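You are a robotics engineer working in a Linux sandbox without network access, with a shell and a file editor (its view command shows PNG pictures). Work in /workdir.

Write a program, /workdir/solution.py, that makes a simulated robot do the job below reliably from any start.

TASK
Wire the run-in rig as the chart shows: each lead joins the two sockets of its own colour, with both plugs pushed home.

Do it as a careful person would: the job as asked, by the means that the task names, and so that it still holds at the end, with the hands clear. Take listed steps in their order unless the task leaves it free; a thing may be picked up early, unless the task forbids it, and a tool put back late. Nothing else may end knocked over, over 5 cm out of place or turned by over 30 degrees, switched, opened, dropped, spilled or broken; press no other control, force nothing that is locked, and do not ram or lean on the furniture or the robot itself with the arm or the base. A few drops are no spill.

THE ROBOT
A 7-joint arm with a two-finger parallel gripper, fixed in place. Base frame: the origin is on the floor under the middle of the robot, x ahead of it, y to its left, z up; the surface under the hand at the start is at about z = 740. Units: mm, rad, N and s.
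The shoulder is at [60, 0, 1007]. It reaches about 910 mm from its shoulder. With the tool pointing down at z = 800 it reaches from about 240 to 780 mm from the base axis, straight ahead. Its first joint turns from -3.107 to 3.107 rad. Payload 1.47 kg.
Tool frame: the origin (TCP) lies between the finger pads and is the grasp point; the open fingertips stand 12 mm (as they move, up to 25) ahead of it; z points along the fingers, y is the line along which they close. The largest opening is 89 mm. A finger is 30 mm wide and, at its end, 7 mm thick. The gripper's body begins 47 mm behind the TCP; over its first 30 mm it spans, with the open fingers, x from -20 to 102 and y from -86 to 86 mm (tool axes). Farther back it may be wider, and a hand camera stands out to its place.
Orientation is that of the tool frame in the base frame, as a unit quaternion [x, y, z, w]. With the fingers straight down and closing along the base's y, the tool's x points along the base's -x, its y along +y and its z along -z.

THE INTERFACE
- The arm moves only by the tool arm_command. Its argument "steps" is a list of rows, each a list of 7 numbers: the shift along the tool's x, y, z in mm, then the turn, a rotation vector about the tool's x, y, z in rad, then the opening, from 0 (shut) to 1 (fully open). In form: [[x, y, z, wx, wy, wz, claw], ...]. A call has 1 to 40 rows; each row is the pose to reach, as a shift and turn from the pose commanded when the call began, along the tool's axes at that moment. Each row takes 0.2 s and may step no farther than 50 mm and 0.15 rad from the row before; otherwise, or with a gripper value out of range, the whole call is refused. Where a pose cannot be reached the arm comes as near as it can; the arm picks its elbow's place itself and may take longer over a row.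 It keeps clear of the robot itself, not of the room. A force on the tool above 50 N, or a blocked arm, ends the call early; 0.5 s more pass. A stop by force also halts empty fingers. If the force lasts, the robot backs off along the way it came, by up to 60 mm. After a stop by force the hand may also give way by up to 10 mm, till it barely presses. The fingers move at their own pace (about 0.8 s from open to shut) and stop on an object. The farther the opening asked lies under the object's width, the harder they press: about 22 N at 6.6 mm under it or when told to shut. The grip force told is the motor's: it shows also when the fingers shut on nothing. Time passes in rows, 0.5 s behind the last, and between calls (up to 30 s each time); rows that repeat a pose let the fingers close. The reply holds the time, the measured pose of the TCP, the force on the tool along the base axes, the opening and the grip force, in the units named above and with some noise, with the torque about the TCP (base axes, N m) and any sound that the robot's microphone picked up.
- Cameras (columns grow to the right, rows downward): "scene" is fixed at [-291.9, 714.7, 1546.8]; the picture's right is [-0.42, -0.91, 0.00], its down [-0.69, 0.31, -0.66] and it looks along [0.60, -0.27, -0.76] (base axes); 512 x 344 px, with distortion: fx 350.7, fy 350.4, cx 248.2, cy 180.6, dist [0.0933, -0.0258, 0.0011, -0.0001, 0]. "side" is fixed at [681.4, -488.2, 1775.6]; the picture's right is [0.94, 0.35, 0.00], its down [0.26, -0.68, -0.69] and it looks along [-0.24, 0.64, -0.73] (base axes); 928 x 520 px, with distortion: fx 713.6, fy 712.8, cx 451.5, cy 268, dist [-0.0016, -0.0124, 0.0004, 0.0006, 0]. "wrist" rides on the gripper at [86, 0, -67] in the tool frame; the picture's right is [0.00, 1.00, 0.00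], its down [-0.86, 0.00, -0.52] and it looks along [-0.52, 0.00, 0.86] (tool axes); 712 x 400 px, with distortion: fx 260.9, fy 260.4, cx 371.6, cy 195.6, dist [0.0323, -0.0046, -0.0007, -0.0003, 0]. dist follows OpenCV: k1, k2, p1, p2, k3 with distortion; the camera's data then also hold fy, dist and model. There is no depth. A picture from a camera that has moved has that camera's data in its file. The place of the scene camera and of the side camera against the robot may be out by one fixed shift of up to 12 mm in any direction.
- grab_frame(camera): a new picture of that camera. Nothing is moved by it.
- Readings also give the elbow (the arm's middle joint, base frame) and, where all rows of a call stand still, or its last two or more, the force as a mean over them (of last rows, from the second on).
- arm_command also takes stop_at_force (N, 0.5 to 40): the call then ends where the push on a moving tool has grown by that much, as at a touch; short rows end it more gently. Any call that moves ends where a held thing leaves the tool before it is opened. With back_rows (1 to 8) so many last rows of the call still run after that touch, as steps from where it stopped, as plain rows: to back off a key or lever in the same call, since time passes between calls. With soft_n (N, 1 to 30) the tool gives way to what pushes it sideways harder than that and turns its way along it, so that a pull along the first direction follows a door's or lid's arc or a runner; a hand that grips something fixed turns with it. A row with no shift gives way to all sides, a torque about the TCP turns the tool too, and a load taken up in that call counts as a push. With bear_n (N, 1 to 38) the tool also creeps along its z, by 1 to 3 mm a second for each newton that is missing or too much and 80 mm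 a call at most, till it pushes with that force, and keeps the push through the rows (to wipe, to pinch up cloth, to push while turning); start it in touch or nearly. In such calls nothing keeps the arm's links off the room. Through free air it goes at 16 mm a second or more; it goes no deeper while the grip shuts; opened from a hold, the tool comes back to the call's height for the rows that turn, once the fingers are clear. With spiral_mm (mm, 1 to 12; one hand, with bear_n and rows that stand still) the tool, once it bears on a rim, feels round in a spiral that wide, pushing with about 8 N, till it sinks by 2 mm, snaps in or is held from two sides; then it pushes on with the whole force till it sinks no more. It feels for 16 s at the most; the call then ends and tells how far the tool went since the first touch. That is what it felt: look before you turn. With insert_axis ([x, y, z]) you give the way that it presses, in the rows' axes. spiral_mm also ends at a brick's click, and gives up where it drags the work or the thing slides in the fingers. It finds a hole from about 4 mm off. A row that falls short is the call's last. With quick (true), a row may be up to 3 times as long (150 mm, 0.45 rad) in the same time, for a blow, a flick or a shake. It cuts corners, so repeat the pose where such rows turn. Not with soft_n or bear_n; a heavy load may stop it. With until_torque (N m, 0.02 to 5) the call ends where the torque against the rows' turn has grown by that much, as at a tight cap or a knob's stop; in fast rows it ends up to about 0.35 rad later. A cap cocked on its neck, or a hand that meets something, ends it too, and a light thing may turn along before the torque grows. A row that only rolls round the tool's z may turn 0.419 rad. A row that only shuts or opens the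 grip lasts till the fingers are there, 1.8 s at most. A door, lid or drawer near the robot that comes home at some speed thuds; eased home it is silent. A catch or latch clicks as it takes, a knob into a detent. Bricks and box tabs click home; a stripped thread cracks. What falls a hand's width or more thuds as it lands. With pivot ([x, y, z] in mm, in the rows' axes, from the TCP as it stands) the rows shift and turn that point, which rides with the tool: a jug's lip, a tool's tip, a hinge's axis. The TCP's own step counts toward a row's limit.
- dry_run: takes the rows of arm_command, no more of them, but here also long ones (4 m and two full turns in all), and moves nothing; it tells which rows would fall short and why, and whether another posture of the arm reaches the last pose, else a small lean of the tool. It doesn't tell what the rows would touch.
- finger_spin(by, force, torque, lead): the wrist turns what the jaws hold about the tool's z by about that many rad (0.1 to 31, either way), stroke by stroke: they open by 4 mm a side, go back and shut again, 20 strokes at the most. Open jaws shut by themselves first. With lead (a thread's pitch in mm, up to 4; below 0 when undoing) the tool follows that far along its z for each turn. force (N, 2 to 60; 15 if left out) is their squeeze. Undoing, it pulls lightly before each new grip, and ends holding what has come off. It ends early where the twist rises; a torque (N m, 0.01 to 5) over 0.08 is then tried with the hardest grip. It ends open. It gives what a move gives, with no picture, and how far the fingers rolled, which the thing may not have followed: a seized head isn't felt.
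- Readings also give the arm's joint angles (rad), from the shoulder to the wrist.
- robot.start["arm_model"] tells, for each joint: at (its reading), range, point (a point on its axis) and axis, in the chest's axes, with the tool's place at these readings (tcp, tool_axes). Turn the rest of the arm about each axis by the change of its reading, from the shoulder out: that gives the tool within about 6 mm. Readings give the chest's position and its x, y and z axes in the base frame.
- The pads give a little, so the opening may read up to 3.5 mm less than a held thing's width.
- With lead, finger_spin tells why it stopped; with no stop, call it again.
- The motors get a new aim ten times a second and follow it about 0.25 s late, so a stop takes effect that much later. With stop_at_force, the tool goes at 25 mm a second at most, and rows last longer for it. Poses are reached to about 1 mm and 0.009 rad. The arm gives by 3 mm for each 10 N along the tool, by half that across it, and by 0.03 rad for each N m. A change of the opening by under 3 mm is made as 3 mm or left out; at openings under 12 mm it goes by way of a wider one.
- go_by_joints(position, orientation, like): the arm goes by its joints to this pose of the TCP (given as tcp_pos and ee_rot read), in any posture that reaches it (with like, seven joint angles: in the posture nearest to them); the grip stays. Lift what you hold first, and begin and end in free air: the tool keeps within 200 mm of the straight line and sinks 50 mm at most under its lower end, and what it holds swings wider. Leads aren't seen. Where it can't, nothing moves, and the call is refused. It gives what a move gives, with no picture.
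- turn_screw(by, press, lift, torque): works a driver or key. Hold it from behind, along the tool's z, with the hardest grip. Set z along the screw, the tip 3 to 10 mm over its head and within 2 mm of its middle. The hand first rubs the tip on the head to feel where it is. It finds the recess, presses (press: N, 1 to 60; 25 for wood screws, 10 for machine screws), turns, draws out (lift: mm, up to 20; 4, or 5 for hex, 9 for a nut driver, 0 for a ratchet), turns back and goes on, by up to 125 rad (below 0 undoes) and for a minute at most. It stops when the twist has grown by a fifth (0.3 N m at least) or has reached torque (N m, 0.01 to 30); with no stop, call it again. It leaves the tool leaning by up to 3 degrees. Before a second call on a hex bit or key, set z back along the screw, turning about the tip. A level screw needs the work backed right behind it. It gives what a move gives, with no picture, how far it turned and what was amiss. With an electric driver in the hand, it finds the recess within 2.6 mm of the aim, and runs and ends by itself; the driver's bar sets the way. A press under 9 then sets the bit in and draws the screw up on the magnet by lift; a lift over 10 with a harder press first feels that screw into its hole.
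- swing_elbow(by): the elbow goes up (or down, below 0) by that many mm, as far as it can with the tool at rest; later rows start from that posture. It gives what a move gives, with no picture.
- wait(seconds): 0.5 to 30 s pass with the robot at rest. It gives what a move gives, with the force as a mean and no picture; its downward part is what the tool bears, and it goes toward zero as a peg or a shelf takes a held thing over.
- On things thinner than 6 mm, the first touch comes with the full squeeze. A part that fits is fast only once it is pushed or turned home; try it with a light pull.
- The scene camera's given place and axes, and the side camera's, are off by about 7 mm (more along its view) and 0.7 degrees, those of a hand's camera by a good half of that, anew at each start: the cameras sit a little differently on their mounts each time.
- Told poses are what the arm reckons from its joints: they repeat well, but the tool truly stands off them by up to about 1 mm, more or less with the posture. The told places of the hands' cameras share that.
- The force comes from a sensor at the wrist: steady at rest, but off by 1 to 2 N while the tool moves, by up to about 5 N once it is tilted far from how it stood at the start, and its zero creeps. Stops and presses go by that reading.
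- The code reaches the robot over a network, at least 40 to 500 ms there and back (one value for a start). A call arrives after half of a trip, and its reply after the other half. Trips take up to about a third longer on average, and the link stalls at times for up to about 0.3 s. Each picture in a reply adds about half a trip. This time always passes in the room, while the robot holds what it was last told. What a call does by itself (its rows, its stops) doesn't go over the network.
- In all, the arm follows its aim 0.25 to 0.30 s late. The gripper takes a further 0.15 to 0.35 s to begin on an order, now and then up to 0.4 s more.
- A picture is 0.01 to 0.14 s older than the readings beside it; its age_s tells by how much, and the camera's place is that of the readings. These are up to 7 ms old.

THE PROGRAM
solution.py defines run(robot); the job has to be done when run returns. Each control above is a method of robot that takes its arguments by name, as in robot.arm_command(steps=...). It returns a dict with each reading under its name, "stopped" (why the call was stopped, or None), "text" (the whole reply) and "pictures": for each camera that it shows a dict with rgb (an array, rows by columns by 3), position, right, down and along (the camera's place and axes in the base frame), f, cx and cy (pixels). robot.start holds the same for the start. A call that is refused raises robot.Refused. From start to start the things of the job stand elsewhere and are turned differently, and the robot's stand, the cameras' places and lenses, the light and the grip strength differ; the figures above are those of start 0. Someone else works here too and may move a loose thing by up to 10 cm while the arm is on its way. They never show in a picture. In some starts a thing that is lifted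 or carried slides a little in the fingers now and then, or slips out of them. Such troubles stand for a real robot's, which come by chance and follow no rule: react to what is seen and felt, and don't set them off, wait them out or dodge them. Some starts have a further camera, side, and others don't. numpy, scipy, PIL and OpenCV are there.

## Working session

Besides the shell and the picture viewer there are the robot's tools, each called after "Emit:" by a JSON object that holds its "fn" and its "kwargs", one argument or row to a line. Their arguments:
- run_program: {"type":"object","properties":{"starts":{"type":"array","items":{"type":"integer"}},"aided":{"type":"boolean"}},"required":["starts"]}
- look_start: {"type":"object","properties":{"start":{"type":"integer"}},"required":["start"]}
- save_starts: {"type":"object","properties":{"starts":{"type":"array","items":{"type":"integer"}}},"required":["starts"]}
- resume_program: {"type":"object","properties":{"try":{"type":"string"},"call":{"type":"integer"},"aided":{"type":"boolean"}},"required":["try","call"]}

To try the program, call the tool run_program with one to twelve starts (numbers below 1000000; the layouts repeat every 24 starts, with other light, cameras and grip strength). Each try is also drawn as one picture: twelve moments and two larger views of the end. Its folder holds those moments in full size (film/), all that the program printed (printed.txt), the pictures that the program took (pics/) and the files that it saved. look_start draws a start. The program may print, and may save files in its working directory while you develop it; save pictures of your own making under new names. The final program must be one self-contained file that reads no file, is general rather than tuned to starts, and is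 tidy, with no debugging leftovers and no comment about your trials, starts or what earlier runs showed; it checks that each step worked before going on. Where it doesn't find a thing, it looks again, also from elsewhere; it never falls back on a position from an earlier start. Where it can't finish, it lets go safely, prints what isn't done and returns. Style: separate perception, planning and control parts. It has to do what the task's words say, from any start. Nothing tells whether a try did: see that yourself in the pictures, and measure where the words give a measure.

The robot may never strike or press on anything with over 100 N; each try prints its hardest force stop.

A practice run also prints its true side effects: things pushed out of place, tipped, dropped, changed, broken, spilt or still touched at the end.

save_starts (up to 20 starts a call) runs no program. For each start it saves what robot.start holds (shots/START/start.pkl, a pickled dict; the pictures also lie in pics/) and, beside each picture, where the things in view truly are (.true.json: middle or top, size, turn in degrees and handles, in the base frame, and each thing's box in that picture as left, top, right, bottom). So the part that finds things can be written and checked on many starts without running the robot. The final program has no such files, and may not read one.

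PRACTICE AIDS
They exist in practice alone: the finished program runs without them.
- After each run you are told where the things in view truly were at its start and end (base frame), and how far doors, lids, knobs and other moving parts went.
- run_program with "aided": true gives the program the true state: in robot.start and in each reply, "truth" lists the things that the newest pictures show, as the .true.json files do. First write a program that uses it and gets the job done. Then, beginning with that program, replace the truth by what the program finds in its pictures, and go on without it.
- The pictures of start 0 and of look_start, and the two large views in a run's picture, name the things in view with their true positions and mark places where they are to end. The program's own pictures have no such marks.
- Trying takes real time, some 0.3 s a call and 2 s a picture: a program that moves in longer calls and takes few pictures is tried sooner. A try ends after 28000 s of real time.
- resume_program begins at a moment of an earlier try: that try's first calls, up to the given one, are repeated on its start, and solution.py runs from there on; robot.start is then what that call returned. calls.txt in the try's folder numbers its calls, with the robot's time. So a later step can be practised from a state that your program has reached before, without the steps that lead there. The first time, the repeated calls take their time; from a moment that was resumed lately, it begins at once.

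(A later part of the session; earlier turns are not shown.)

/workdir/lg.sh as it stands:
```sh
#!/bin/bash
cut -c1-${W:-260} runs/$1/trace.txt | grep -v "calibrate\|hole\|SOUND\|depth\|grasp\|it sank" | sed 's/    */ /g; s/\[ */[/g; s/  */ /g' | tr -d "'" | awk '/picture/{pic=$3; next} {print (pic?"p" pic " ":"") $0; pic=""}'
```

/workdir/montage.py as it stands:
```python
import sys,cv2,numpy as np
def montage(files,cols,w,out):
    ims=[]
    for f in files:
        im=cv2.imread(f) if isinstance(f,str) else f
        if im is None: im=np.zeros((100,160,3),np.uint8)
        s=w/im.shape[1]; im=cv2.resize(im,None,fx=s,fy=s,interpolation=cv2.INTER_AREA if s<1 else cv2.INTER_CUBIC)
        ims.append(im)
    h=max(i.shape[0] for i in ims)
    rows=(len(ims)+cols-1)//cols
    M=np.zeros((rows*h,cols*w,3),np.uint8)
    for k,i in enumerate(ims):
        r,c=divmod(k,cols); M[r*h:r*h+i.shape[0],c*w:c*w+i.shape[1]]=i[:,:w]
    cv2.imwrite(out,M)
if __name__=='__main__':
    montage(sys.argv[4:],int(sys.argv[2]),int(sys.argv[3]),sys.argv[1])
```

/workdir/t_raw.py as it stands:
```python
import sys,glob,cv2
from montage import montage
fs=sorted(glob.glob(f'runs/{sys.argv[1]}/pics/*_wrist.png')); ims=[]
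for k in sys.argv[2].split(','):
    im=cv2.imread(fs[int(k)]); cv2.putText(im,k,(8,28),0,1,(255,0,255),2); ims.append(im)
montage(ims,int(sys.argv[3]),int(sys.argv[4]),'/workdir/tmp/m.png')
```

```bash
cd /workdir && sed -n 1,380p parts/p1_see.py
```

```text
# ======================================================================== perception

BLUR_GROWTH = 0.8        # by so much the bright tip of a pin reaches too far in a picture
HOME_GAP = 0.9           # the gap that the body's rounded edge leaves at a plug that is home
VOXEL = 2.5


def read(image, pixels):
    """Bilinear values of an image at an array of pixel positions."""
    u = np.clip(pixels[..., 0], 0, image.shape[1] - 1.001)
    v = np.clip(pixels[..., 1], 0, image.shape[0] - 1.001)
    i, j = v.astype(int), u.astype(int)
    a, b = v - i, u - j
    if image.ndim == 3:
        a, b = a[..., None], b[..., None]
    upper = image[i, j] * (1 - b) + image[i, j + 1] * b
    lower = image[i + 1, j] * (1 - b) + image[i + 1, j + 1] * b
    return upper * (1 - a) + lower * a


def ramp(value, zero, one):
    return np.clip((value - zero) / (one - zero), 0, 1)


class View:
    """A picture of the hand camera, with the tool's pose and opening when it was taken."""

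    def __init__(self, picture, tool, opening, mount):
        self.rgb = np.asarray(picture["rgb"], np.float32)
        self.shape = self.rgb.shape[:2]
        self.focal = np.array([picture["f"], picture.get("fy", picture["f"])], float)
        self.centre = np.array([picture["cx"], picture["cy"]], float)
        self.matrix = np.r_[np.c_[np.diag(self.focal), self.centre], [UP]]
        self.dist = np.array(picture.get("dist", np.zeros(5)), float)
        pixels = np.indices(self.shape, np.float32)[::-1].reshape(2, -1, 1).transpose(1, 2, 0).copy()
        self.undistorted = cv2.undistortPoints(pixels, self.matrix, self.dist, P=self.matrix).reshape(*self.shape, 2)
        axes = np.array([picture["right"], picture["down"], picture["along"]], float).T
        self.told = Pose(picture["position"], Rotation.from_matrix(axes).as_matrix())
        self.tool, self.opening = tool, opening
        self.set_mount(mount)

    def set_mount(self, mount):
        """Corrects the told place of the camera by a shift and turn in its own axes."""
        self.camera = self.told.nudged(mount)

    def project(self, points):
        local = self.camera.to_local(points)
        flat = np.clip(local[..., :2] / np.maximum(local[..., 2:], 1e-3), -2.2, 2.2)
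        x, y = flat[..., 0], flat[..., 1]
        k1, k2, p1, p2, k3 = self.dist
        r2 = np.minimum(x * x + y * y, 4.0)
        gain = 1 + r2 * (k1 + r2 * (k2 + r2 * k3))
        u = x * gain + 2 * p1 * x * y + p2 * (r2 + 2 * x * x)
        v = y * gain + p1 * (r2 + 2 * y * y) + 2 * p2 * x * y
        return np.stack([u, v], -1) * self.focal + self.centre

    def on_plane(self, pixels, point, normal=UP):
        pixels = np.asarray(pixels, float)
        flat = cv2.undistortPoints(pixels.reshape(-1, 1, 2), self.matrix, self.dist)[:, 0]
        rays = np.c_[flat, np.ones(len(flat))] @ self.camera.R.T
        reach = (np.asarray(point) - self.camera.p) @ normal / (rays @ normal + 1e-12)
        reach = np.where(reach > 0, np.minimum(reach, 1e4), 1e4)
        return (self.camera.p + rays * reach[:, None]).reshape(pixels.shape[:-1] + (3,))

    def pixel_size(self, points):
        return self.camera.to_local(points)[..., 2] / self.focal[0]

    def shows(self, points, margin=0.0):
        pixels = self.project(points)
        limit = np.array(self.shape[::-1]) - 1 - margin
        return np.all((pixels >= margin) & (pixels <= limit), -1) & (self.pixel_size(points) > 0)

    def sample(self, points, image=None):
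        return read(self.rgb if image is None else image, self.project(points))

    def cover(self, frame, boxes):
        """Mask of the pixels covered by boxes given in a frame."""
        mask = np.zeros(self.shape, np.uint8)
        for box in boxes:
            lines = [np.linspace(a, b, 17) for a, b in itertools.combinations(corners(box), 2)]
            local = self.camera.to_local(frame.to_base(np.concatenate(lines)))
            local = local[local[:, 2] > 8]
            if len(local) > 2:
                pixels = local[:, :2] / local[:, 2:] * self.focal + self.centre
                cv2.fillConvexPoly(mask, cv2.convexHull(np.round(8 * pixels).astype(np.int32)), 1, shift=3)
        return cv2.remap(mask, self.undistorted, None, cv2.INTER_NEAREST, borderMode=cv2.BORDER_REPLICATE) > 0

    def segment(self, bench_colour):
        """Per pixel: how much it looks like each lead colour, and whether the hand hides it."""
        r, g, b = np.moveaxis((cv2.GaussianBlur(self.rgb, (0, 0), 0.5) + 4) / (bench_colour + 4), -1, 0)
        maps = {"red": ramp((r - g - np.maximum(g - b, 0)) / r, 0.10, 0.42),
                "green": ramp((g - r - np.maximum(b - g, 0)) / g, 0.10, 0.40),
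                "blue": ramp((b - np.maximum(r, g)) / b, 0.17, 0.40),
                "yellow": ramp((np.minimum(r, g) - b) / g, 0.12, 0.42)}
        coloured = ramp(np.max(list(maps.values()), 0), 0.1, 0.5)
        maps["black"] = ramp(1.5 * r - 0.5 * b, 0.60, 0.40) * (1 - coloured)
        self.maps, self.bench_colour = maps, bench_colour
        self.hidden = self.cover(self.tool, hand_boxes(self.opening)[:-1])


def bench_colour_in(view, rig=None):
    """The bench's colour in this light: in front of the rig or, lacking that, the commonest warm tone."""
    if rig is None:
        pixels = view.rgb[::3, ::3].reshape(-1, 3) + 1
        warmth = np.log(pixels[:, 0] / pixels[:, 2])
        warm = pixels[(warmth > 0.12) & (warmth < 0.6) & (pixels[:, 1] > 0.5 * np.percentile(pixels[:, 1], 95))]
        return np.median(warm if len(warm) > 200 else pixels, 0)
    ahead, left = np.meshgrid(np.arange(-200, -40, 5.0), np.arange(-300, 300, 5.0))
    points = rig.frame.to_base(np.stack([ahead, left, 0 * ahead], -1).reshape(-1, 3))
    return np.median(view.sample(points[view.shows(points)]), 0)


class Rig:
    """The rig's frame and the centres of its socket holes."""

    def __init__(self, holes):
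        self.holes = np.array(holes, float)
        offsets = np.array([offset for _, offset in SOCKETS], float)
        left, middle = np.polyfit(offsets, self.holes, 1)
        self.frame = Pose.lying(middle - SOCKET_HEIGHT * UP, heading_of(left) - np.pi / 2)
        self.heading, self.bench_z = self.frame.heading, self.frame.p[2]
        self.inward, self.left = self.frame.R[:, 0], self.frame.R[:, 1]

    def sockets_of(self, colour):
        return [k for k, (name, _) in enumerate(SOCKETS) if name == colour]

    def seat(self, socket):
        """The pose of a plug that is pushed home in a socket."""
        return Pose(self.holes[socket] - BODY_FRONT * self.inward, self.frame.R)

    def clearance(self, points):
        local = self.frame.to_local(points)
        return np.min([box_distance(local, box) for box in RIG_BOXES], 0)


def round_spots(view):
    """Colour and place, at socket height, of every small round patch of colour."""
    spots = []
    for colour in COLOURS:
        mask = ndimage.binary_fill_holes(view.maps[colour] > 0.5).astype(np.uint8)
        count, labels, stats, middles = cv2.connectedComponentsWithStats(mask)
        for k in range(1, count):
            area = stats[k, cv2.CC_STAT_AREA]
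            if not 10 < area < 1500:
                continue
            rows, columns = np.nonzero(labels == k)
            ellipse = 4 * np.pi * np.sqrt(max(np.linalg.det(np.cov(columns, rows)), 1e-3))
            place = view.on_plane(middles[k], (NOMINAL_BENCH_Z + SOCKET_HEIGHT) * UP)
            if area > 0.85 * ellipse and area * view.pixel_size(place) ** 2 < 700:
                spots.append((colour, place))
    return spots


def find_rig(view):
    """Matches the row of sockets to the round patches in a picture; None if it is not there."""
    spots = round_spots(view)
    if len(spots) < 4:
        return None
    places = np.array([place for _, place in spots])
    offsets = np.array([offset for _, offset in SOCKETS], float)
    alike = np.array([[colour == name for name, _ in SOCKETS] for colour, _ in spots])
    best, best_score = None, 3.2
    for (i, a), (j, b) in itertools.combinations(zip(*np.nonzero(alike)), 2):
        if i == j or abs(offsets[a] - offsets[b]) < 70:
            continue
        left = (places[i] - places[j]) / (offsets[a] - offsets[b])
        holes = places[i] + np.outer(offsets - offsets[a], left)
        if abs(np.linalg.norm(left) - 1) > 0.08 or np.cross(left, UP) @ (holes[4] - view.camera.p) < 20:
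            continue
        misses = np.where(alike, np.linalg.norm(places[:, None] - holes, axis=-1), np.inf).min(0)
        score = np.sum(ramp(misses, 12, 4))
        if score > best_score:
            best, best_score = holes, score
    return None if best is None else Rig(best)


def fit_disc(view, centre, rig, angles):
    """Fits a circle to the rim of a socket's disc along spokes at these angles.

    Returns its centre and whether the rim is there all along.
    """
    spokes = np.outer(np.cos(angles), rig.left) + np.outer(np.sin(angles), UP)
    circle = np.c_[np.cos(angles), np.sin(angles), np.ones_like(angles)]
    radii = np.arange(7.5, 14.1, 0.25)
    for _ in range(3):
        profile = view.sample(centre + spokes[:, None] * radii[:, None])
        disc, face = np.median(profile[:, :4], (0, 1)), np.median(profile[:, -4:], (0, 1))
        share = (profile - face) @ (disc - face) / max(np.sum((disc - face) ** 2), 1.0)
        edge = radii[0] - 0.125 + 0.25 * np.clip(share, 0, 1).sum(1)
        fit = least_squares(lambda x: circle @ x - edge, [0, 0, DISC_RADIUS], loss="cauchy", f_scale=0.3)
        centre = centre + fit.x[0] * rig.left + fit.x[1] * UP
    return centre, np.mean(np.abs(fit.fun) < 0.7) > 0.85 and abs(fit.x[2] - DISC_RADIUS) < 1.0


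def find_disc(view, colour, guess, rig, search):
    """The centre of a socket's disc near a guess, in the plane of the face; None if it is not seen whole."""
    ticks = np.arange(-search - 16, search + 16.1, 0.5)
    across, up = np.meshgrid(ticks, ticks)
    patch = view.sample(guess + across[..., None] * rig.left + up[..., None] * UP, view.maps[colour])
    radius = np.hypot(*np.meshgrid(np.arange(-16, 16.1, 0.5), np.arange(-16, 16.1, 0.5)))
    inner, outer = (radius > 4) & (radius < 9.5), (radius > 11.5) & (radius < 15)
    pattern = inner / inner.sum() - outer / outer.sum()
    match = cv2.matchTemplate(patch.astype(np.float32), pattern.astype(np.float32), cv2.TM_CCORR)
    _, contrast, _, (column, row) = cv2.minMaxLoc(match)
    centre = guess + (column * 0.5 - search) * rig.left + (row * 0.5 - search) * UP
    if contrast < 0.35 or not view.shows(centre, 14 / view.pixel_size(centre)):
        return None
    centre, whole = fit_disc(view, centre, rig, np.linspace(0, 2 * np.pi, 48, endpoint=False))
    return centre if whole else None


def find_hole(view, guess, rig):
    """The centre of a socket's hole, as the point about which the middle of its disc is symmetric."""
    across, up = grid(np.arange(-4.5, 4.6, 0.5), np.arange(-4.5, 4.6, 0.5)).T
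    offsets = (np.outer(across, rig.left) + np.outer(up, UP))[np.hypot(across, up) < 4.6]

    def asymmetry(shift):
        centre = guess + shift[0] * rig.left + shift[1] * UP
        patch = view.sample(centre + offsets)
        return (patch - patch[::-1]).ravel() / (2 * np.sqrt(patch.size * patch.var(0).mean()) + 1e-6)

    starts = itertools.product(np.arange(-3.5, 3.6, 0.5), repeat=2)
    fit = least_squares(asymmetry, min(starts, key=lambda shift: np.sum(asymmetry(shift) ** 2)), max_nfev=15)
    if np.linalg.norm(fit.fun) > 0.45 or np.abs(fit.x).max() > 4:
        return None
    return guess + fit.x[0] * rig.left + fit.x[1] * UP


def calibrate(views, rig, mount, search):
    """Adjusts the camera's mount and the sockets' places to the discs in several views.

    Returns the rig, the mount, the number of discs used in each view and the remaining error in pixels.
    """
    seen = []
    for n, view in enumerate(views):
        view.set_mount(mount)
        for k, (colour, _) in enumerate(SOCKETS):
            centre = find_disc(view, colour, rig.holes[k], rig, search) if view.shows(rig.holes[k]) else None
            if centre is not None:
                seen.append((n, k, view.project(centre)))
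    counts = [sum(n == m for m, _, _ in seen) for n in range(len(views))]
    if len(seen) < 4:
        return rig, mount, counts, np.inf
    layout = np.array([[0, offset, SOCKET_HEIGHT] for _, offset in SOCKETS], float)
    which, sockets, pixels = (np.array(column) for column in zip(*seen))

    def holes_for(x):
        return Pose.lying(x[6:9], x[9]).to_base(layout + x[10:].reshape(-1, 3))

    def errors(x):
        for view in views:
            view.set_mount(x[:6])
        shown = np.array([view.project(holes_for(x)) for view in views])
        return np.r_[(shown[which, sockets] - pixels).ravel() / 0.3, x[:3] / 6, x[3:6] / 0.01,
                     (x[8] - NOMINAL_BENCH_Z) / 2, x[10:] / 0.4]

    start = np.r_[mount, rig.frame.p, rig.heading, np.zeros(layout.size)]
    scale = np.r_[np.ones(3), np.full(3, 0.004), np.ones(3), 0.004, np.ones(layout.size)]
    x = least_squares(errors, start, loss="soft_l1", f_scale=1.5, x_scale=scale).x
    error = 0.3 * np.median(np.abs(errors(x)[:pixels.size]))
    return Rig(holes_for(x)), x[:6], counts, error


def plug_parts():
    """Points whose hulls are a plug's body, its boot with the first bit of cord, and its pin."""
    def ring(x, radius):
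        angles = np.linspace(0, 2 * np.pi, 12, endpoint=False)
        return np.c_[np.full(12, x), radius * np.cos(angles), radius * np.sin(angles)]

    def block(inset):
        x, y, z = inset - [0, BODY_HALF, BODY_HALF]
        return corners(((BODY_REAR + x, BODY_FRONT - x), (y, -y), (z, -z)))

    body = np.concatenate([block(0.6 * (1 - np.eye(3)[k])) for k in range(3)])
    boot = np.concatenate([ring(BODY_REAR, 4.7), ring(BOOT_END, 3.1)])
    pin = np.concatenate([ring(BODY_FRONT, PIN_RADIUS), ring(PIN_TIP - 0.8, PIN_RADIUS), ring(PIN_TIP, 1.3)])
    cord = np.concatenate([ring(BOOT_END, CORD_RADIUS), ring(BOOT_END - 12, CORD_RADIUS)])
    return body, boot, cord, pin


PLUG_PARTS = plug_parts()


def outline_distances(view, pose, pixels):
    """Signed pixel distances from the outline of a plug's coloured part and of its pin."""
    distances = []
    for part in PLUG_PARTS:
        points = view.project(pose.to_base(part))
        hull = points[cv2.convexHull(points.astype(np.float32), returnPoints=False)[:, 0]]
        sides = np.roll(hull, -1, 0) - hull
        normals = np.c_[sides[:, 1], -sides[:, 0]] / (np.linalg.norm(sides, axis=1, keepdims=True) + 1e-9)
        distances.append((pixels @ normals.T - np.sum(normals * hull, 1)).max(-1))
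    return np.min(distances[:3], 0), distances[3]


def pixels_around(view, pose, margin):
    """The grid of pixels that holds a plug's outline and a margin; it may reach out of the picture."""
    points = view.project(pose.to_base(np.concatenate(PLUG_PARTS)))
    low, high = np.floor(points.min(0) - margin).astype(int), np.ceil(points.max(0) + margin).astype(int)
    return np.stack(np.meshgrid(np.arange(low[0], high[0] + 1), np.arange(low[1], high[1] + 1)), -1)


def evidence_at(view, colour, pixels, ignore):
    """At whole pixels: the share of the lead's colour, the share of brass, and how far the pixel counts."""
    rows, columns = np.clip(pixels[..., 1], 0, view.shape[0] - 1), np.clip(pixels[..., 0], 0, view.shape[1] - 1)
    others = [view.maps[name][rows, columns] for name in COLOURS if name not in (colour, "black", "yellow")]
    weight = (1 - ramp(np.max(others, 0), 0.2, 0.6)) * ~ignore[rows, columns]
    weight = weight * (rows == pixels[..., 1]) * (columns == pixels[..., 0])
    return view.maps[colour][rows, columns], view.maps["yellow"][rows, columns], weight


def behind_boot(view, pose, pixels):
    """Whether pixels lie farther back than the first bit of cord, where its course is unknown."""
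    end, middle = view.project(pose.to_base([[BOOT_END - 5, 0, 0], [0, 0, 0]]))
    return (pixels - end) @ (middle - end) < 0


def fit_plug(sights, colour, pose, spread, rounds=3):
    """Fits a plug's outline to (view, ignored pixels) pairs; spread is the doubt in its six freedoms.

    Returns the pose and a score from 0 to 1.
    """
    spread = np.asarray(spread, float)
    scale = np.array([1, 1, 1, 0.05, 0.03, 0.03, 0.3])
    x = np.zeros(7)
    for blur in np.linspace(1.4, 0.6, rounds):
        samples = []
        for view, ignore in sights:
            now = pose.nudged(x)
            pixels = pixels_around(view, now, 5).reshape(-1, 2)
            body, pin = outline_distances(view, now, pixels)
            own, brass, weight = evidence_at(view, colour, pixels, ignore)
            keep = (np.abs(np.minimum(body, pin)) < 3.5 * blur + 1) & (weight > 0) & ~behind_boot(view, now, pixels)
            if colour != "yellow":
                near_pin = pin < 3.5 * blur + 1
                own, weight = np.maximum(own, brass * near_pin), weight * np.where(near_pin, 1, 1 - brass)
            samples.append((view, pixels[keep], own[keep], weight[keep]))

        def errors(x):
            terms = []
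            for view, pixels, own, weight in samples:
                distance = np.minimum(*outline_distances(view, pose.nudged(x), pixels)) - x[6]
                terms.append((0.5 - 0.5 * np.tanh(distance / (1.4 * blur)) - own) * weight)
            return np.concatenate(terms + [0.6 * x[:6] / spread, [0.6 * x[6] / 0.4]])

        x = least_squares(errors, x, x_scale=scale, max_nfev=8, xtol=1e-3, ftol=1e-3).x
    pose = pose.nudged(x)
    return pose, min(plug_score(view, colour, pose, ignore) for view, ignore in sights)


def plug_score(view, colour, pose, ignore):
    """How well a plug at this pose explains the picture: filled outline, free rim, a brass pin that ends."""
    pixels = pixels_around(view, pose, 6).reshape(-1, 2)
    body, pin = outline_distances(view, pose, pixels)
    own, brass, weight = evidence_at(view, colour, pixels, ignore)
    weight = weight * ~behind_boot(view, pose, pixels)
    outside = np.minimum(body, pin)
    inside, rim, on_pin = body < -0.7, (outside > 1.0) & (outside < 4), (pin < -0.3) & (body > 1.0)
    if weight[inside].sum() < 0.45 * max(inside.sum(), 10):
        return 0.0

    def mean(values, where, otherwise):
        return (values[where] @ weight[where] + 2 * otherwise) / (weight[where].sum() + 2)

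    def seen_at(x, image):
        points = pose.to_base([[x, y, 0] for y in np.arange(-6, 6.1)])
        return np.max(view.sample(points, image) * (view.sample(points, ignore) < 0.1) * view.shows(points))

    filled = max(mean(own, inside, 0) - mean(own, rim, 0.3), 0)
    has_pin = ramp(mean(brass, on_pin, 0.25), 0.05, 0.45)
    runs_on = min(seen_at(PIN_TIP + gap, view.maps[colour]) for gap in (7, 12, 17))
    return float(filled * (0.5 + 0.5 * has_pin) * (1 - 0.3 * runs_on))


def match_plug(view, colour, poses, ignore, reach):
    """Of several trial poses, the one and the pixel shift (up to reach) that suit the picture best."""
    best = (-np.inf, None, None)
    for pose in poses:
        pixels = pixels_around(view, pose, 4)
        body, pin = outline_distances(view, pose, pixels)
```

```bash
cd /workdir && sed -n 381,720p parts/p1_see.py
```

```text
        outside = np.minimum(body, pin)
        rim = (outside > 0.7) & (outside < 3.5) & ~behind_boot(view, pose, pixels)
        on_pin = (pin < 0) & (body > 0)
        low, high = pixels[0, 0] - reach, pixels[-1, -1] + reach
        area = np.stack(np.meshgrid(np.arange(low[0], high[0] + 1), np.arange(low[1], high[1] + 1)), -1)
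        own, brass, weight = evidence_at(view, colour, area, ignore)
        terms = (((own - 0.5) * weight, (body < 0) * 1.0 - rim), ((brass - 0.4) * weight, 2.0 * on_pin))
        match = sum(cv2.matchTemplate(image.astype(np.float32), mask.astype(np.float32), cv2.TM_CCORR)
                    for image, mask in terms) / np.sum((body < 0) | rim)
        _, score, _, corner = cv2.minMaxLoc(match)
        if score > best[0]:
            best = (score, pose, np.array(corner) - reach)
    return best[1], best[2]


class Plug:
    """A loose plug as last seen, with the course of its cord; its trust fades when it may have moved."""

    def __init__(self, colour, pose, score, view, ignore):
        self.colour, self.pose, self.trust, self.view, self.disturbed = colour, pose, score, view, False
        self.pixel_size = float(np.linalg.norm(pose.p - view.camera.p) / view.focal[0])
        margin = 0.7 + 2 * self.pixel_size
        body, pin = (np.array([-1, 1]) * (half + margin) for half in (BODY_HALF, PIN_RADIUS))
        self.not_others = ignore | view.cover(pose, [((BODY_FRONT, PIN_TIP + 2), pin, pin)])
        self.not_own = ignore | view.cover(pose, [((BOOT_END, PIN_TIP + 2), body, body)])
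        self.cord = trace_cord(view, colour, pose, ignore)

    def cords_at(self, points, colours):
        """From 0 to 1: whether its picture shows a cord of one of these colours at any of the points."""
        view = self.view
        own = leads_at(view, points, {self.colour} & colours) * (view.sample(points, self.not_own) < 0.1)
        other = leads_at(view, points, colours - {self.colour}) * (view.sample(points, self.not_others) < 0.1)
        return float(ramp(np.sort(np.maximum(own, other) * view.shows(points))[-3], 0.4, 0.8))

    def covered_by(self, colour):
        """The places where the lead of this colour lies over the plug or the cord behind it."""
        boot = self.pose.nudged([BOOT_END, 0, -2, 0, 0, 0])
        lines = [self.pose.to_base(grid(np.arange(BOOT_END, BODY_FRONT), [0], [2]))]
        lines += [pose.to_base(grid(np.arange(-13, 1), [0], [0])) for pose in [boot] + self.cord]
        return [line.mean(0) for line in lines if self.cords_at(line, {colour}) > 0.5]

    def under_loop(self, colours, sides=(-4, 0, 4), heights=(9,)):
        """Whether its picture, taken in line with it, shows a lead of one of these colours hanging over its body."""
        over = self.pose.to_base(grid(np.arange(-24, 9, 2), sides, heights))
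        return abs(self.pose.to_local(self.view.camera.p)[1]) < 25 and self.cords_at(over, colours) > 0.5


def trace_cord(view, colour, plug, ignore):
    """Poses, 10 mm apart, where the cord behind a lying plug shows; short hidden stretches are bridged."""
    own = view.maps[colour] * ~ignore
    image = np.maximum(own, 0.6 * np.max([ignore] + list(view.maps.values()), 0))
    pose = Pose.lying(plug.p - 3 * UP, plug.heading).nudged([BOOT_END, 0, 0, 0, 0, 0])
    poses, hidden = [], 0
    for _ in range(16):
        headings = pose.heading + np.radians(np.arange(-32, 33, 4))
        rays = np.array([pose.p - np.outer(np.arange(4, 17, 3), level(heading)) for heading in headings])
        support = (view.sample(rays, image) * view.shows(rays)).mean(1)
        if support.max() < 0.5 or hidden > 3:
            break
        heading = np.average(headings, weights=ramp(support, 0.8 * support.max(), support.max()))
        pose = Pose.lying(pose.p - 10 * level(heading), heading)
        if view.sample(pose.to_base(grid([0], (-1.5, 0, 1.5), [0])), own).max() > 0.5:
            poses.append(pose)
        else:
            hidden += 1
    return poses


LYING_SPREAD = (10, 10, 0.7, 0.08, 0.03, 0.5)


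def beyond_bench_work(view, rig, seated):
    """Mask of the pixels where no loose plug can show: the hand, the rig and the plugs in their sockets."""
    mask = view.hidden | view.cover(rig.frame, [((x[0] + 1.5, x[1]), y, z) for x, y, z in RIG_BOXES])
    for socket in seated:
        mask |= view.cover(rig.seat(socket), [((BOOT_END, BODY_FRONT), (-9, 9), (-9, 9))])
    return mask


def best_plug_at(view, colour, place, ignore, headings):
    """Pose and score of a plug that lies with its body near a place and points in one of these headings."""
    trials = [Pose.lying(place + 3 * level(heading), heading) for heading in headings]
    pose, shift = match_plug(view, colour, trials, ignore, int(16 / view.pixel_size(place)) + 1)
    pose = Pose(view.on_plane(view.project(pose.p) + shift, place), pose.R)
    return fit_plug([(view, ignore)], colour, pose, LYING_SPREAD)


def find_plugs(view, rig, colours, ignore):
    """The loose plugs of these colours that a view shows."""
    plugs, plane = [], (rig.bench_z + BODY_HALF) * UP
    for colour in colours:
        thickness = cv2.distanceTransform(((view.maps[colour] > 0.5) & ~ignore).astype(np.uint8), cv2.DIST_L2, 5)
        rows, columns = np.nonzero((thickness > 1.9) & (thickness >= ndimage.maximum_filter(thickness, 9)))
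        if not len(rows):
            continue
        places = view.on_plane(np.c_[columns, rows], plane)
        local = rig.frame.to_local(places)
        size = view.pixel_size(places)
        half_width = (thickness[rows, columns] - 0.5) * size
        likely = ((half_width > 3.8) & (half_width < 16) & (size < 2.2) & (rig.clearance(places) > 0)
                  & (local[:, 0] > -340) & (local[:, 0] < 160) & (np.abs(local[:, 1]) < 620))
        tried = []
        for k in sorted(np.nonzero(likely)[0], key=lambda k: abs(half_width[k] - 7)):
            if len(tried) >= 8 or any(np.linalg.norm(places[k] - other) < 20 for other in tried):
                continue
            tried.append(places[k])
            pose, score = best_plug_at(view, colour, places[k], ignore, np.radians(np.arange(0, 360, 12)))
            if 0.3 < score < 0.9 or colour == "yellow":
                turned = best_plug_at(view, colour, places[k], ignore, pose.heading + np.radians([168, 180, 192]))
                pose, score = max((pose, score), turned, key=lambda fit: fit[1])
            twin = any(p.colour == colour and np.linalg.norm(p.pose.p - pose.p) < 12 for p in plugs)
            whole = view.shows(pose.to_base([[PIN_TIP, 0, 0], [BOOT_END, 0, 0]]), 3).all()
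            if score > 0.5 and whole and not twin:
                plugs.append(Plug(colour, pose, score, view, ignore))
    return plugs


def carve(views, rig):
    """For each colour, the points over the bench at which views from many places agree on a lead."""
    floor = rig.frame.to_base(grid(np.arange(-240, 60, VOXEL), np.arange(-500, 500, VOXEL), [0]))
    floor = floor[rig.clearance(floor) > 4]
    points = np.concatenate([floor + height * UP for height in np.arange(VOXEL, 100, VOXEL)])
    votes = np.zeros((len(points), len(COLOURS) + 1), np.int8)
    for view in views:
        labels = np.argmax([view.maps[colour] for colour in COLOURS] + [np.full(view.shape, 0.25)], 0)
        telling = ~view.hidden & ~(view.cover(rig.frame, RIG_BOXES) & (labels == COLOURS.index("black")))
        seen = np.nonzero(view.shows(points))[0]
        columns, rows = np.round(view.project(points[seen])).astype(int).T
        votes[seen, labels[rows, columns]] += telling[rows, columns]
        points, votes = points[votes[:, -1] < 3], votes[votes[:, -1] < 3]
    enough = np.maximum(3 + 3 * votes[:, -1], 0.6 * votes.sum(1))
    leads = {}
    for k, colour in enumerate(COLOURS):
        found = points[votes[:, k] >= enough]
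        bulk = neighbours_within(found, 25)
        leads[colour] = found[(bulk > 15) & (bulk < 1500)]
    return leads


def neighbours_within(points, radius):
    return cKDTree(points).query_ball_point(points, radius, return_length=True)


def loose_end(points):
    """Of a lead given as points: the middle of its thickest part, and poses along the lead that head that way.

    With each pose comes how clearly the lead runs level and straight there, from 0 to 1.
    """
    tree = cKDTree(points)

    def around(place, radius):
        return points[tree.query_ball_point(place, radius)]

    end = points[np.argmax(neighbours_within(points, 14))]
    tip = end + 30 * unit(end - around(end, 70).mean(0) + 0.1 * UP)
    pieces = []
    for k in np.unique(np.round(points / 12), axis=0, return_index=True)[1]:
        middle = around(around(points[k], 12).mean(0), 12).mean(0)
        offsets = around(middle, 24)[:, :2] - middle[:2]
        (across, along), axes = np.linalg.eigh(offsets.T @ offsets / len(offsets) + np.eye(2))
        heading = heading_of(axes[:, 1]) + np.pi * (axes[:, 1] @ (tip - middle)[:2] < 0)
        pieces.append((Pose.lying(middle, heading), 1 - np.sqrt(across / along)))
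    return end, pieces


def shows_body(view, colour, plug):
    """Whether the top of a plug's body shows where a plug of this colour is thought to be."""
    top = plug.to_base(grid(np.arange(-15, -4), (-3, 0, 3), [BODY_HALF]))
    return view.sample(top, view.maps[colour]).mean() > 0.35


def shows_cord(view, colour, spot):
    """Whether a narrow cord of this colour runs along a spot on the bench."""
    points = spot.to_base(grid((-10, 0, 10), np.arange(-7, 8), [CORD_RADIUS]))
    widths = np.sum(view.sample(points, view.maps[colour]).reshape(3, -1) > 0.5, 1)
    return widths.min() > 0 and np.median(widths) < 12


def find_pin(view, plug):
    """Where the visible part of a held plug's pin begins and ends, along the axis of its supposed pose, or None."""
    along, across = np.arange(BODY_FRONT - 4, PIN_TIP + 14, 0.2), np.arange(-7, 7.01, 0.2)
    r, g, b = (view.sample(plug.to_base(grid(along, across, [0]))) / view.bench_colour).T
    brass = (r + 0.5 * g - 1.5 * b).reshape(len(along), len(across))
    offsets = np.arange(-2, 2.01, 0.1)
    middles = ramp(np.abs(across - offsets[:, None]), 2.0, 1.0)
    flanks = [ramp(np.abs(across - offsets[:, None] - side), 1.0, 0.5) for side in (-4, 4)]
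    middle, *sides = (brass @ (mask / mask.sum(1, keepdims=True)).T for mask in [middles] + flanks)
    contrast = middle - np.maximum(*sides)
    column = np.argmax(np.maximum(contrast[along > BODY_FRONT + 6], 0).sum(0))
    profile = ndimage.uniform_filter1d(contrast[:, column], 5)
    peak = np.argmax(ndimage.uniform_filter1d(profile, 35))
    labels, _ = ndimage.label(profile > 0.5 * profile[peak])
    shown = along[labels == labels[peak]]
    return None if profile[peak] < 0.08 or shown[-1] > along[-3] else shown[[0, -1]]


def refine_hold(view, colour, held):
    """The pose in the tool frame that explains where a held plug's pin shows; None if the plug sits badly.

    The fingers centre the plug, so it can only have slid, risen or pitched about them.
    Its colour may show at the rear end alone, as the fingers shade the middle.
    """
    plug = view.tool * held
    if not any(shows_body(view, colour, plug.shifted(-back * plug.R[:, 0])) for back in (0, 8)):
        return None
    camera, pivot = plug.to_local(view.camera.p), held.inverse().p[0]
    ahead, above = np.array([BODY_FRONT, PIN_TIP]), np.array([BODY_HALF, 0])
    slopes = (ahead - camera[0]) / (camera[2] - above)
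    expected = ahead + above * slopes + [0, PIN_RADIUS * (np.hypot(1, slopes[1]) - 1) + BLUR_GROWTH]
    if expected[0] > PIN_TIP - 4:
        return held
    seen = find_pin(view, plug)
    if seen is None:
        return None
    effects = np.c_[np.ones(2), slopes, slopes * (ahead - pivot) - above]
    gain = effects * np.square([1.2, 0.7, 0.04])
    slide, rise, pitch = gain.T @ np.linalg.solve(gain @ effects.T + 0.25 * np.eye(2), seen - expected)
    if abs(pitch) > 0.22 or abs(slide) > 6:
        return None
    return held.nudged([slide, 0, rise - pivot * pitch, 0, -pitch, 0])


def seat_gap(view, rig, socket):
    """How far the plug in a socket stands out from home, by the ends of its top; None if no plug shows there."""
    colour, seat = SOCKETS[socket][0], rig.seat(socket)
    if not shows_body(view, colour, seat):
        return None
    centre, _ = fit_disc(view, rig.holes[socket], rig, np.radians(np.r_[-42:43:6, 138:223:6]))
    if np.linalg.norm(centre - rig.holes[socket]) < 6:
        seat = seat.shifted(centre - rig.holes[socket])
    gaps = np.arange(-2, PIN_LENGTH - 2, 0.1)

    def brightening(x):
        """How fast the picture grows brighter towards the cord, at each gap behind this place on the plug."""
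        colours = view.sample(seat.to_base(grid(x - gaps, np.arange(-4, 4.1), [BODY_HALF]))).reshape(len(gaps), -1, 3)
        return np.median(ndimage.gaussian_filter1d(np.log(colours.max(-1) + 5), 8, 0, order=1, mode="nearest"), 1)

    front = brightening(BODY_FRONT)
    near = np.abs(gaps - gaps[np.argmax(front - brightening(BODY_REAR - 1))]) < 1
    return gaps[near][np.argmax(front[near])] - HOME_GAP


class Bench:
    """What is known of the rig and the leads.

    crossings holds the upper lead's colour, the lower one's and the place; phantoms the places where a closer look
    found no plug; under_loops those where the loop of a seated lead hangs over a plug.
    """

    def __init__(self):
        self.rig, self.mount, self.colour = None, np.zeros(6), None
        self.seated, self.loose, self.views = set(), [], []
        self.crossings, self.phantoms, self.under_loops = [], [], []

    def view_of(self, picture, tool, opening):
        view = View(picture, tool, opening, self.mount)
        view.segment(bench_colour_in(view) if self.colour is None else self.colour)
        return view

    def open_sockets(self, colour):
        return [k for k, (name, _) in enumerate(SOCKETS) if name == colour and k not in self.seated]

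    def loose_of(self, colour):
        return [plug for plug in self.loose if plug.colour == colour]

    def anchors(self, colour):
        """Where the cord of a lead leaves its seated plugs."""
        return [self.rig.seat(k).to_base([BOOT_END, 0, 0]) for k in self.seated if SOCKETS[k][0] == colour]

    def open_colours(self):
        return [colour for colour in COLOURS if self.open_sockets(colour)]

    def seated_colours(self):
        return {SOCKETS[k][0] for k in self.seated}

    def unseen_colours(self):
        """The colours with a loose plug that has not been seen at all, or not since its lead was moved."""
        return [colour for colour in COLOURS
                if sum(not plug.disturbed for plug in self.loose_of(colour)) < len(self.open_sockets(colour))]

    def update(self, view, colours=COLOURS):
        """Merges the loose plugs of a view into the known ones and returns those just seen."""
        colours = [colour for colour in colours if self.open_sockets(colour)]
        ignore = beyond_bench_work(view, self.rig, self.seated)
        self.views = [(view, ignore)] + self.views[:7]
        found = [plug for plug in find_plugs(view, self.rig, colours, ignore)
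                 if all(np.linalg.norm(plug.pose.p - end) < CORD_LENGTH + 50 for end in self.anchors(plug.colour))]
        for new in found:
            new.trust *= 0.7 ** sum(np.linalg.norm(new.pose.p - place) < 15 for place in self.phantoms)
            others = set(COLOURS) - {new.colour}
            self.crossings += [(upper, new.colour, place) for upper in others for place in new.covered_by(upper)]
            if new.under_loop(others & self.seated_colours()):
                self.under_loops.append(new.pose.p)
        for colour in colours:
            plugs = [new for new in found if new.colour == colour]
            for old in self.loose_of(colour):
                self.loose.remove(old)
                same = [new for new in plugs if np.linalg.norm(new.pose.p - old.pose.p) < 25]
                ends = old.pose.to_base([[PIN_TIP, 0, 0], [0, 0, 0], [BOOT_END, 0, 0]])
                in_sight = view.shows(ends, 5).all() and view.sample(ends, ignore).max() < 0.1
                sharp = np.linalg.norm(old.pose.p - view.camera.p) / view.focal[0] < max(1.3 * old.pixel_size, 0.9)
                if same and (sharp or old.disturbed or same[0].trust > old.trust):
                    continue
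                old.trust *= 0.6 if in_sight and sharp else 1.0
                plugs = [plug for plug in plugs if plug not in same] + [old]
            plugs = sorted((plug for plug in plugs if plug.trust > 0.3), key=lambda plug: -plug.trust)
            self.loose += plugs[:len(self.open_sockets(colour))]
        return [plug for plug in found if plug in self.loose]

    def forget(self, plug):
        if plug in self.loose:
            self.loose.remove(plug)

    def disturb(self, colour, place):
        """Notes that a lead is taken up at a place: it leaves the crossings near by, and its other plug may shift."""
        self.crossings = [(upper, lower, other) for upper, lower, other in self.crossings
                          if colour not in (upper, lower) or np.linalg.norm(other - place) > 120]
        for plug in self.loose_of(colour):
            plug.trust, plug.disturbed = 0.75 * plug.trust, True

    def clutter(self, points, own_colour):
        """For points on the bench: how much the newest view of each shows another lead or the bench's edge."""
        values = np.full(points.shape[:-1], np.nan)
        for view, ignore in self.views:
            fresh = np.isnan(values) & view.shows(points) & (view.sample(points, ignore) < 0.1)
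            values[fresh] = leads_at(view, points[fresh], set(COLOURS) - {own_colour})
        return np.nan_to_num(values, nan=0.2)


def leads_at(view, points, colours):
    """How much a view shows any of these colours at points."""
    pixels = view.project(points)
    return np.max([np.zeros(len(points))] + [read(view.maps[colour], pixels) for colour in colours], 0)
```

```bash
cd /workdir && W=200 ./lg.sh 034_start324 | head -120; python3 t_raw.py 034_start324 51,52,55,70,75,76 3 600
```

```text
p6  41.6 loose *red [-127. 184.7 6.5] h11 0.99 | *red [-149.3 298.6 6.5] h12 0.99 | *bla [-110.1 130.8 6.5] h24 0.97 | *yel [-28. 59.1 6.5] h-28 0.97 | *yel [-85.8 -41.9 6.5] h-30 
 41.6 loose *red [-126.5 184.8 6.6] h11 0.99 | *red [-149. 298.3 6.8] h12 0.99 | *bla [-155.9 237.4 6.6] h24 0.98 | *bla [-110.2 131.7 7. ] h24 0.86 | *yel [-28.6 59. 6.6] h-2
 41.6 loose *red [-126.6 184.7 7. ] h11 0.99 | *bla [-110.1 131.2 6.9] h24 0.94 | *yel [-28.9 58.9 6.6] h-29 0.98 | *gre [-92.7 8.6 6.6] h-1 0.97 | *gre [-99.4 -106.3 6.6] h-4 0
 41.6 loose *yel [-84.5 -42.7 6.6] h-30 0.99 | *yel [-29.1 59.2 6.7] h-29 0.98 | *gre [-92.3 8.6 6.6] h-2 0.99 | *gre [-99.5 -106.1 6.7] h-3 0.98 | *blu [-48.7 -317.5 7.5] h31 0.9
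 41.6 loose *yel [-84.7 -42.7 7.1] h-30 0.99 | *yel [-30. 58.6 7.7] h-29 0.98 | *gre [-99.8 -105.5 7.4] h-4 0.98 | *gre [-92.8 8.8 7.3] h-2 0.98 ; kept 6
 41.6 loose *gre [-99.6 -106.1 6.7] h-3 0.99 | *blu [-48.5 -319.4 6.7] h26 0.98 | *blu [6.2 -422.2 6.6] h24 0.95 ; kept 7
 41.6 MOVE (green, [-99.6 -106.1 6.7] h-3, 0.99, 8) [bla>yel, gre>yel]
 41.6 pick (body, set 8, 26.0, 1.5, lean 0, direct, , 0.0 0.0 0.5, [-0. 2.9])
 72.3 by joints [0.536, 0.089, -0.054, 1.972, 0.01, 1.082, 2.889]
p7  74.9 loose *gre [-99.1 -105.8 6.7] h-4 0.99 | *gre [-92.7 9.1 6.8] h-3 0.98 ; kept 8
 74.9 pick (body, set 8, 26.0, 1.5, lean 0, direct, , 0.0 0.0 0.0, [-0. 2.9])
 88.2 shut 12.9 True force 27.8
p8  98.7 pin [0.1 -0. 0.1] pitch 0.2
p9  111.5 loose *blu [-48.4 -317.8 7.5] h27 0.99 | *blu [5.8 -419.7 7.5] h27 0.98 ; kept 7
 111.5 gap 8 -0.1
p10  122.4 loose *bla [-110.1 130.7 6.5] h23 0.98 | *gre [-90.5 4.6 6.5] h45 0.98 ; kept 7
 122.4 search green True
 122.4 MOVE (green, [-90.5 4.6 6.5] h45, 0.98, 5) [bla>yel, gre>yel]
 122.4 pick (body, set 8, 21.0, 1.5, lean 0, direct, , 0.0 0.4 0.4, [-0. 2.3])
p11  131.8 loose *gre [-90.1 5.1 6.5] h45 0.96 ; kept 8
 131.8 pick (body, set 8, 26.0, 1.5, lean 0, direct, , 0.0 0.0 0.0, [-0. 2.3])
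 145.0 shut 12.9 True force 28.0
p12  153.5 pin [-0.2 0. -1.8] pitch -2.5
p13  166.3 loose *yel [-84.6 -42.4 7. ] h-30 0.98 | *yel [-29.4 59.1 7.2] h-27 0.98 ; kept 6
 166.3 gap 5 0.1
 166.3 MOVE (red, [-126.6 184.7 7. ] h11, 0.99, 2) [bla>yel]
 166.3 pick (body, set 8, 26.0, 1.5, lean 0, direct, , 0.0 0.0 0.3, [-0.5 3. ])
 176.5 REFUSED go_by_joints it found no way there; nothing moved
 181.8 by joints [-0.185, 1.192, 1.873, 1.979, -1.103, 1.677, -0.166]
p14  187.6 loose *red [-126.3 185.2 6.8] h11 0.99 | *red [-149.1 298.8 7. ] h11 0.98 ; kept 6
 187.6 pick (body, set 8, 26.0, 1.5, lean 0, direct, , 0.0 0.0 1.0, [0.1 -3. ])
 198.6 by joints [0.817, 0.003, 0.284, 2.073, -0.005, 1.066, -3.018]
p15  201.2 loose *red [-126.3 185.2 6.8] h11 0.99 | *red [-149.1 298.5 7.1] h11 0.99 ; kept 6
 201.2 pick (body, set 8, 26.0, 1.5, lean 0, direct, , 0.0 0.0 0.0, [0.1 -3. ])
 214.6 shut 12.9 True force 27.9
p16  224.6 pin [0.1 -0. 0.5] pitch 0.7
p17  237.3 loose *yel [-28.5 59.1 6.8] h-30 0.98 ; kept 6
 237.3 gap 2 -0.2
p18  247.3 loose *red [-143.9 298.7 6.6] h45 0.99 | *bla [-154. 237.1 6.5] h27 0.98 | *bla [-109.5 132. 6.6] h22 0.95 | *yel [-84.2 -42.4 6.5] h-30 0.98 ; kept 3
 247.3 search red True
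 247.3 MOVE (blue, [-48.4 -317.8 7.5] h27, 0.99, 6) [bla>red, bla>yel, red>bla]
 247.3 pick (body, set 8, 26.0, 1.5, lean 0, direct, , 0.0 0.0 0.5, [-0. 2.1])
 259.8 by joints [0.164, 0.466, -0.028, 1.45, 0.017, 1.223, 2.018]
p19  262.6 loose *blu [-48. -318.4 6.9] h28 1.00 | *blu [5.9 -420.6 7. ] h28 0.99 ; kept 5
 262.6 pick (body, set 8, 26.0, 1.5, lean 0, direct, , 0.0 0.0 0.0, [-0. 2.])
 276.0 shut 12.9 True force 27.6
p20  292.9 pin [0.3 -0. -0.3] pitch -0.6
p21  305.7 loose *yel [-29.1 58.6 7.2] h-28 0.97 | *yel [-84.3 -42.9 7.3] h-30 0.96 ; kept 4
 305.7 gap 6 -0.1
p22  317.8 loose *bla [-110.2 130.3 6.6] h24 0.98 | *yel [-28.8 59. 6.6] h-29 0.97 | *yel [-85. -42.7 6.6] h-29 0.97 | *blu [-71.4 -306.2 6.6] h-52 0.87 ; kept 2
 317.8 search blue True
 317.8 MOVE (blue, [-71.4 -306.2 6.6] h-52, 0.87, 9) [bla>red, bla>yel, red>bla]
 317.8 pick (body, set 8, 26.0, 1.5, lean 0, direct, , 0.0 0.0 0.4, [-0.9 3. ])
p23  327.7 loose *blu [-71.9 -306.6 6.8] h-52 0.99 ; kept 5
 327.7 pick (body, set 8, 26.0, 1.5, lean 0, direct, , 0.0 0.0 0.4, [-0.8 3. ])
 341.3 shut 12.9 True force 28.5
p24  350.5 pin [-0. -0. -0.2] pitch -0.3
p25  363.3 loose ; kept 5
 363.3 gap 9 0.0
 363.3 MOVE (black, [-154. 237.1 6.5] h27, 0.98, 1) [bla>red, bla>yel, red>bla]
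 363.3 pick (body, set 8, 26.0, 1.5, lean 0, direct, , 0.0 0.0 0.4, [-0.2 3. ])
p26  377.1 loose *bla [-153.8 237.5 6.8] h28 0.98 | *bla [-110.2 132. 7. ] h24 0.92 ; kept 3
 377.1 pick (body, set 8, 26.0, 1.5, lean 0, direct, , 0.0 0.0 1.1, [0.4 -3. ])
 392.7 by joints [-0.419, 0.176, 1.7, 2.094, -0.202, 1.08, -3.028]
p27  395.3 loose *bla [-153.9 237.4 6.8] h28 0.98 | *bla [-110.2 132.1 7.1] h24 0.89 ; kept 3
 395.3 pick (body, set 8, 26.0, 1.5, lean 0, direct, , 0.0 0.0 0.1, [0.4 -3. ])
 408.9 shut 12.9 True force 27.5
p28  419.2 pin [0.5 -0. 0.3] pitch 0.1
p29  432.1 loose *yel [-28.9 59.5 6.6] h-30 0.98 ; kept 3
 432.1 gap 1 0.0
p30  443.0 loose *red [-143.9 299.4 6.7] h57 0.98 | *bla [-101. 121.8 6.4] h-9 0.94 | *yel [-84.4 -42.5 6.5] h-30 0.98 ; kept 1
 443.0 search black True
 443.0 MOVE (red, [-143.9 299.4 6.7] h57, 0.98, 0) [bla>yel, red>bla, red>yel]
 443.0 pick (body, set 8, 26.0, 1.5, lean 0, direct, , 0.0 0.0 0.6, [1.1 -3. ])
 452.1 SHORT call 186
 457.7 by joints [0.051, 0.75, 1.595, 1.897, -0.771, 1.349, -3.063]
p31  460.3 loose *red [-143.5 300.5 6.8] h57 0.99 ; kept 3
 460.3 pick (body, set 8, 26.0, 1.5, lean 0, direct, , 0.0 0.0 0.6, [1.1 -3. ])
 473.8 shut 12.9 True force 27.7
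p32  484.1 pin [0.2 -0. 0.7] pitch 1.0
p33  496.9 loose *yel [-28.5 59.2 6.5] h-29 0.98 ; kept 2
 496.9 gap 0 -0.1
 496.9 MOVE (yellow, [-28.5 59.2 6.5] h-29, 0.98, 7) [bla>yel]
 496.9 pick (body, set 8, 26.0, 5.3, lean 6, direct, , 1.3 1.9 2.4, [-0.1 -2.5])
p34  507.9 loose *yel [-84.9 -42. 6.9] h-30 0.99 | *yel [-29.1 59.2 6.9] h-30 0.97 ; kept 1
 507.9 pick (body, set 8, 26.0, 1.5, lean 6, direct, , 1.1 1.6 2.1, [-0.1 -2.5])
 522.1 shut 12.9 True force 28.1
p35  539.1 pin [-0.8 -0. -0.1] pitch 0.4
p36  552.2 loose ; kept 2
 552.2 gap 7 0.1
 564.3 by joints [0.201, 0.016, 0.216, 2.061, -0.003, 1.066, -2.983]
p37  566.5 loose ; kept 2
 566.5 search yellow True
p38  575.6 loose *bla [-100.2 120. 6.6] h-12 0.99 | *yel [-88.8 -54.9 6.5] h26 0.97 ; kept 0
 575.6 search yellow True
 575.6 MOVE (black, [-100.2 120. 6.6] h-12, 0.99, 3) []
 575.6 pick (cord, set 106, 26.0, 0.8, lean 0, STAGE, , 0.0 7.2 7.2, [-0. -1.8])
p39  583.7 loose ; kept 2
 600.1 shut 3.7 True force 16.1
 600.1 set down [-160. 80. 6.5] h-65
p40  614.5 loose *yel [-88.3 -56.2 6.6] h24 0.98 ; kept 0
p41  626.9 loose *bla [-119.7 109.4 6.5] h-27 0.97 | *yel [-88.2 -54.9 6.7] h24 0.98 ; kept 0
 626.9 search black True
 626.9 MOVE (black, [-119.7 109.4 6.5] h-27, 0.97, 3) []
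 626.9 pick (body, set 8, 26.0, 5.3, lean 0, direct, , 4.0 4.0 4.0, [-0. -2.5])
p42  635.0 loose *bla [-119.9 109.4 6.7] h-28 0.97 ; kept 1
 635.0 pick (body, set 8, 26.0, 5.3, lean 0, direct, , 4.0 4.0 4.0, [-0. -2.5])
 649.8 shut 12.9 True force 27.9
p43  658.5 pin [0.5 -0. 0.9] pitch 1.1
p44  671.4 loose *yel [-88.5 -53.9 7.7] h25 0.98 ; kept 0
 671.4 gap 3 0.1
 671.4 MOVE (yellow, [-88.5 -53.9 7.7] h25, 0.98, 4) []
 671.4 pick (body, set 8, 21.0, 5.3, lean 0, direct, , 9.1 9.5 10.0, [-0. 2.5])
 686.3 by joints [0.742, 0.089, -0.161, 1.972, 0.017, 1.086, 2.484]
p45  688.9 loose *yel [-88.1 -53.9 6.8] h27 0.95 ; kept 0
 688.9 IN THE WAY yellow [-88.1 -53.9 6.8] h27 5
 688.9 IN THE WAY yellow [-88.1 -53.9 6.8] h27 5
 712.3 shut 13.1 True force 27.6
 718.0 set down [-200. -260. 6.5] h-30
p46  742.1 loose *gre [-199.7 -262.3 6.5] h-51 0.99 ; kept 1
```

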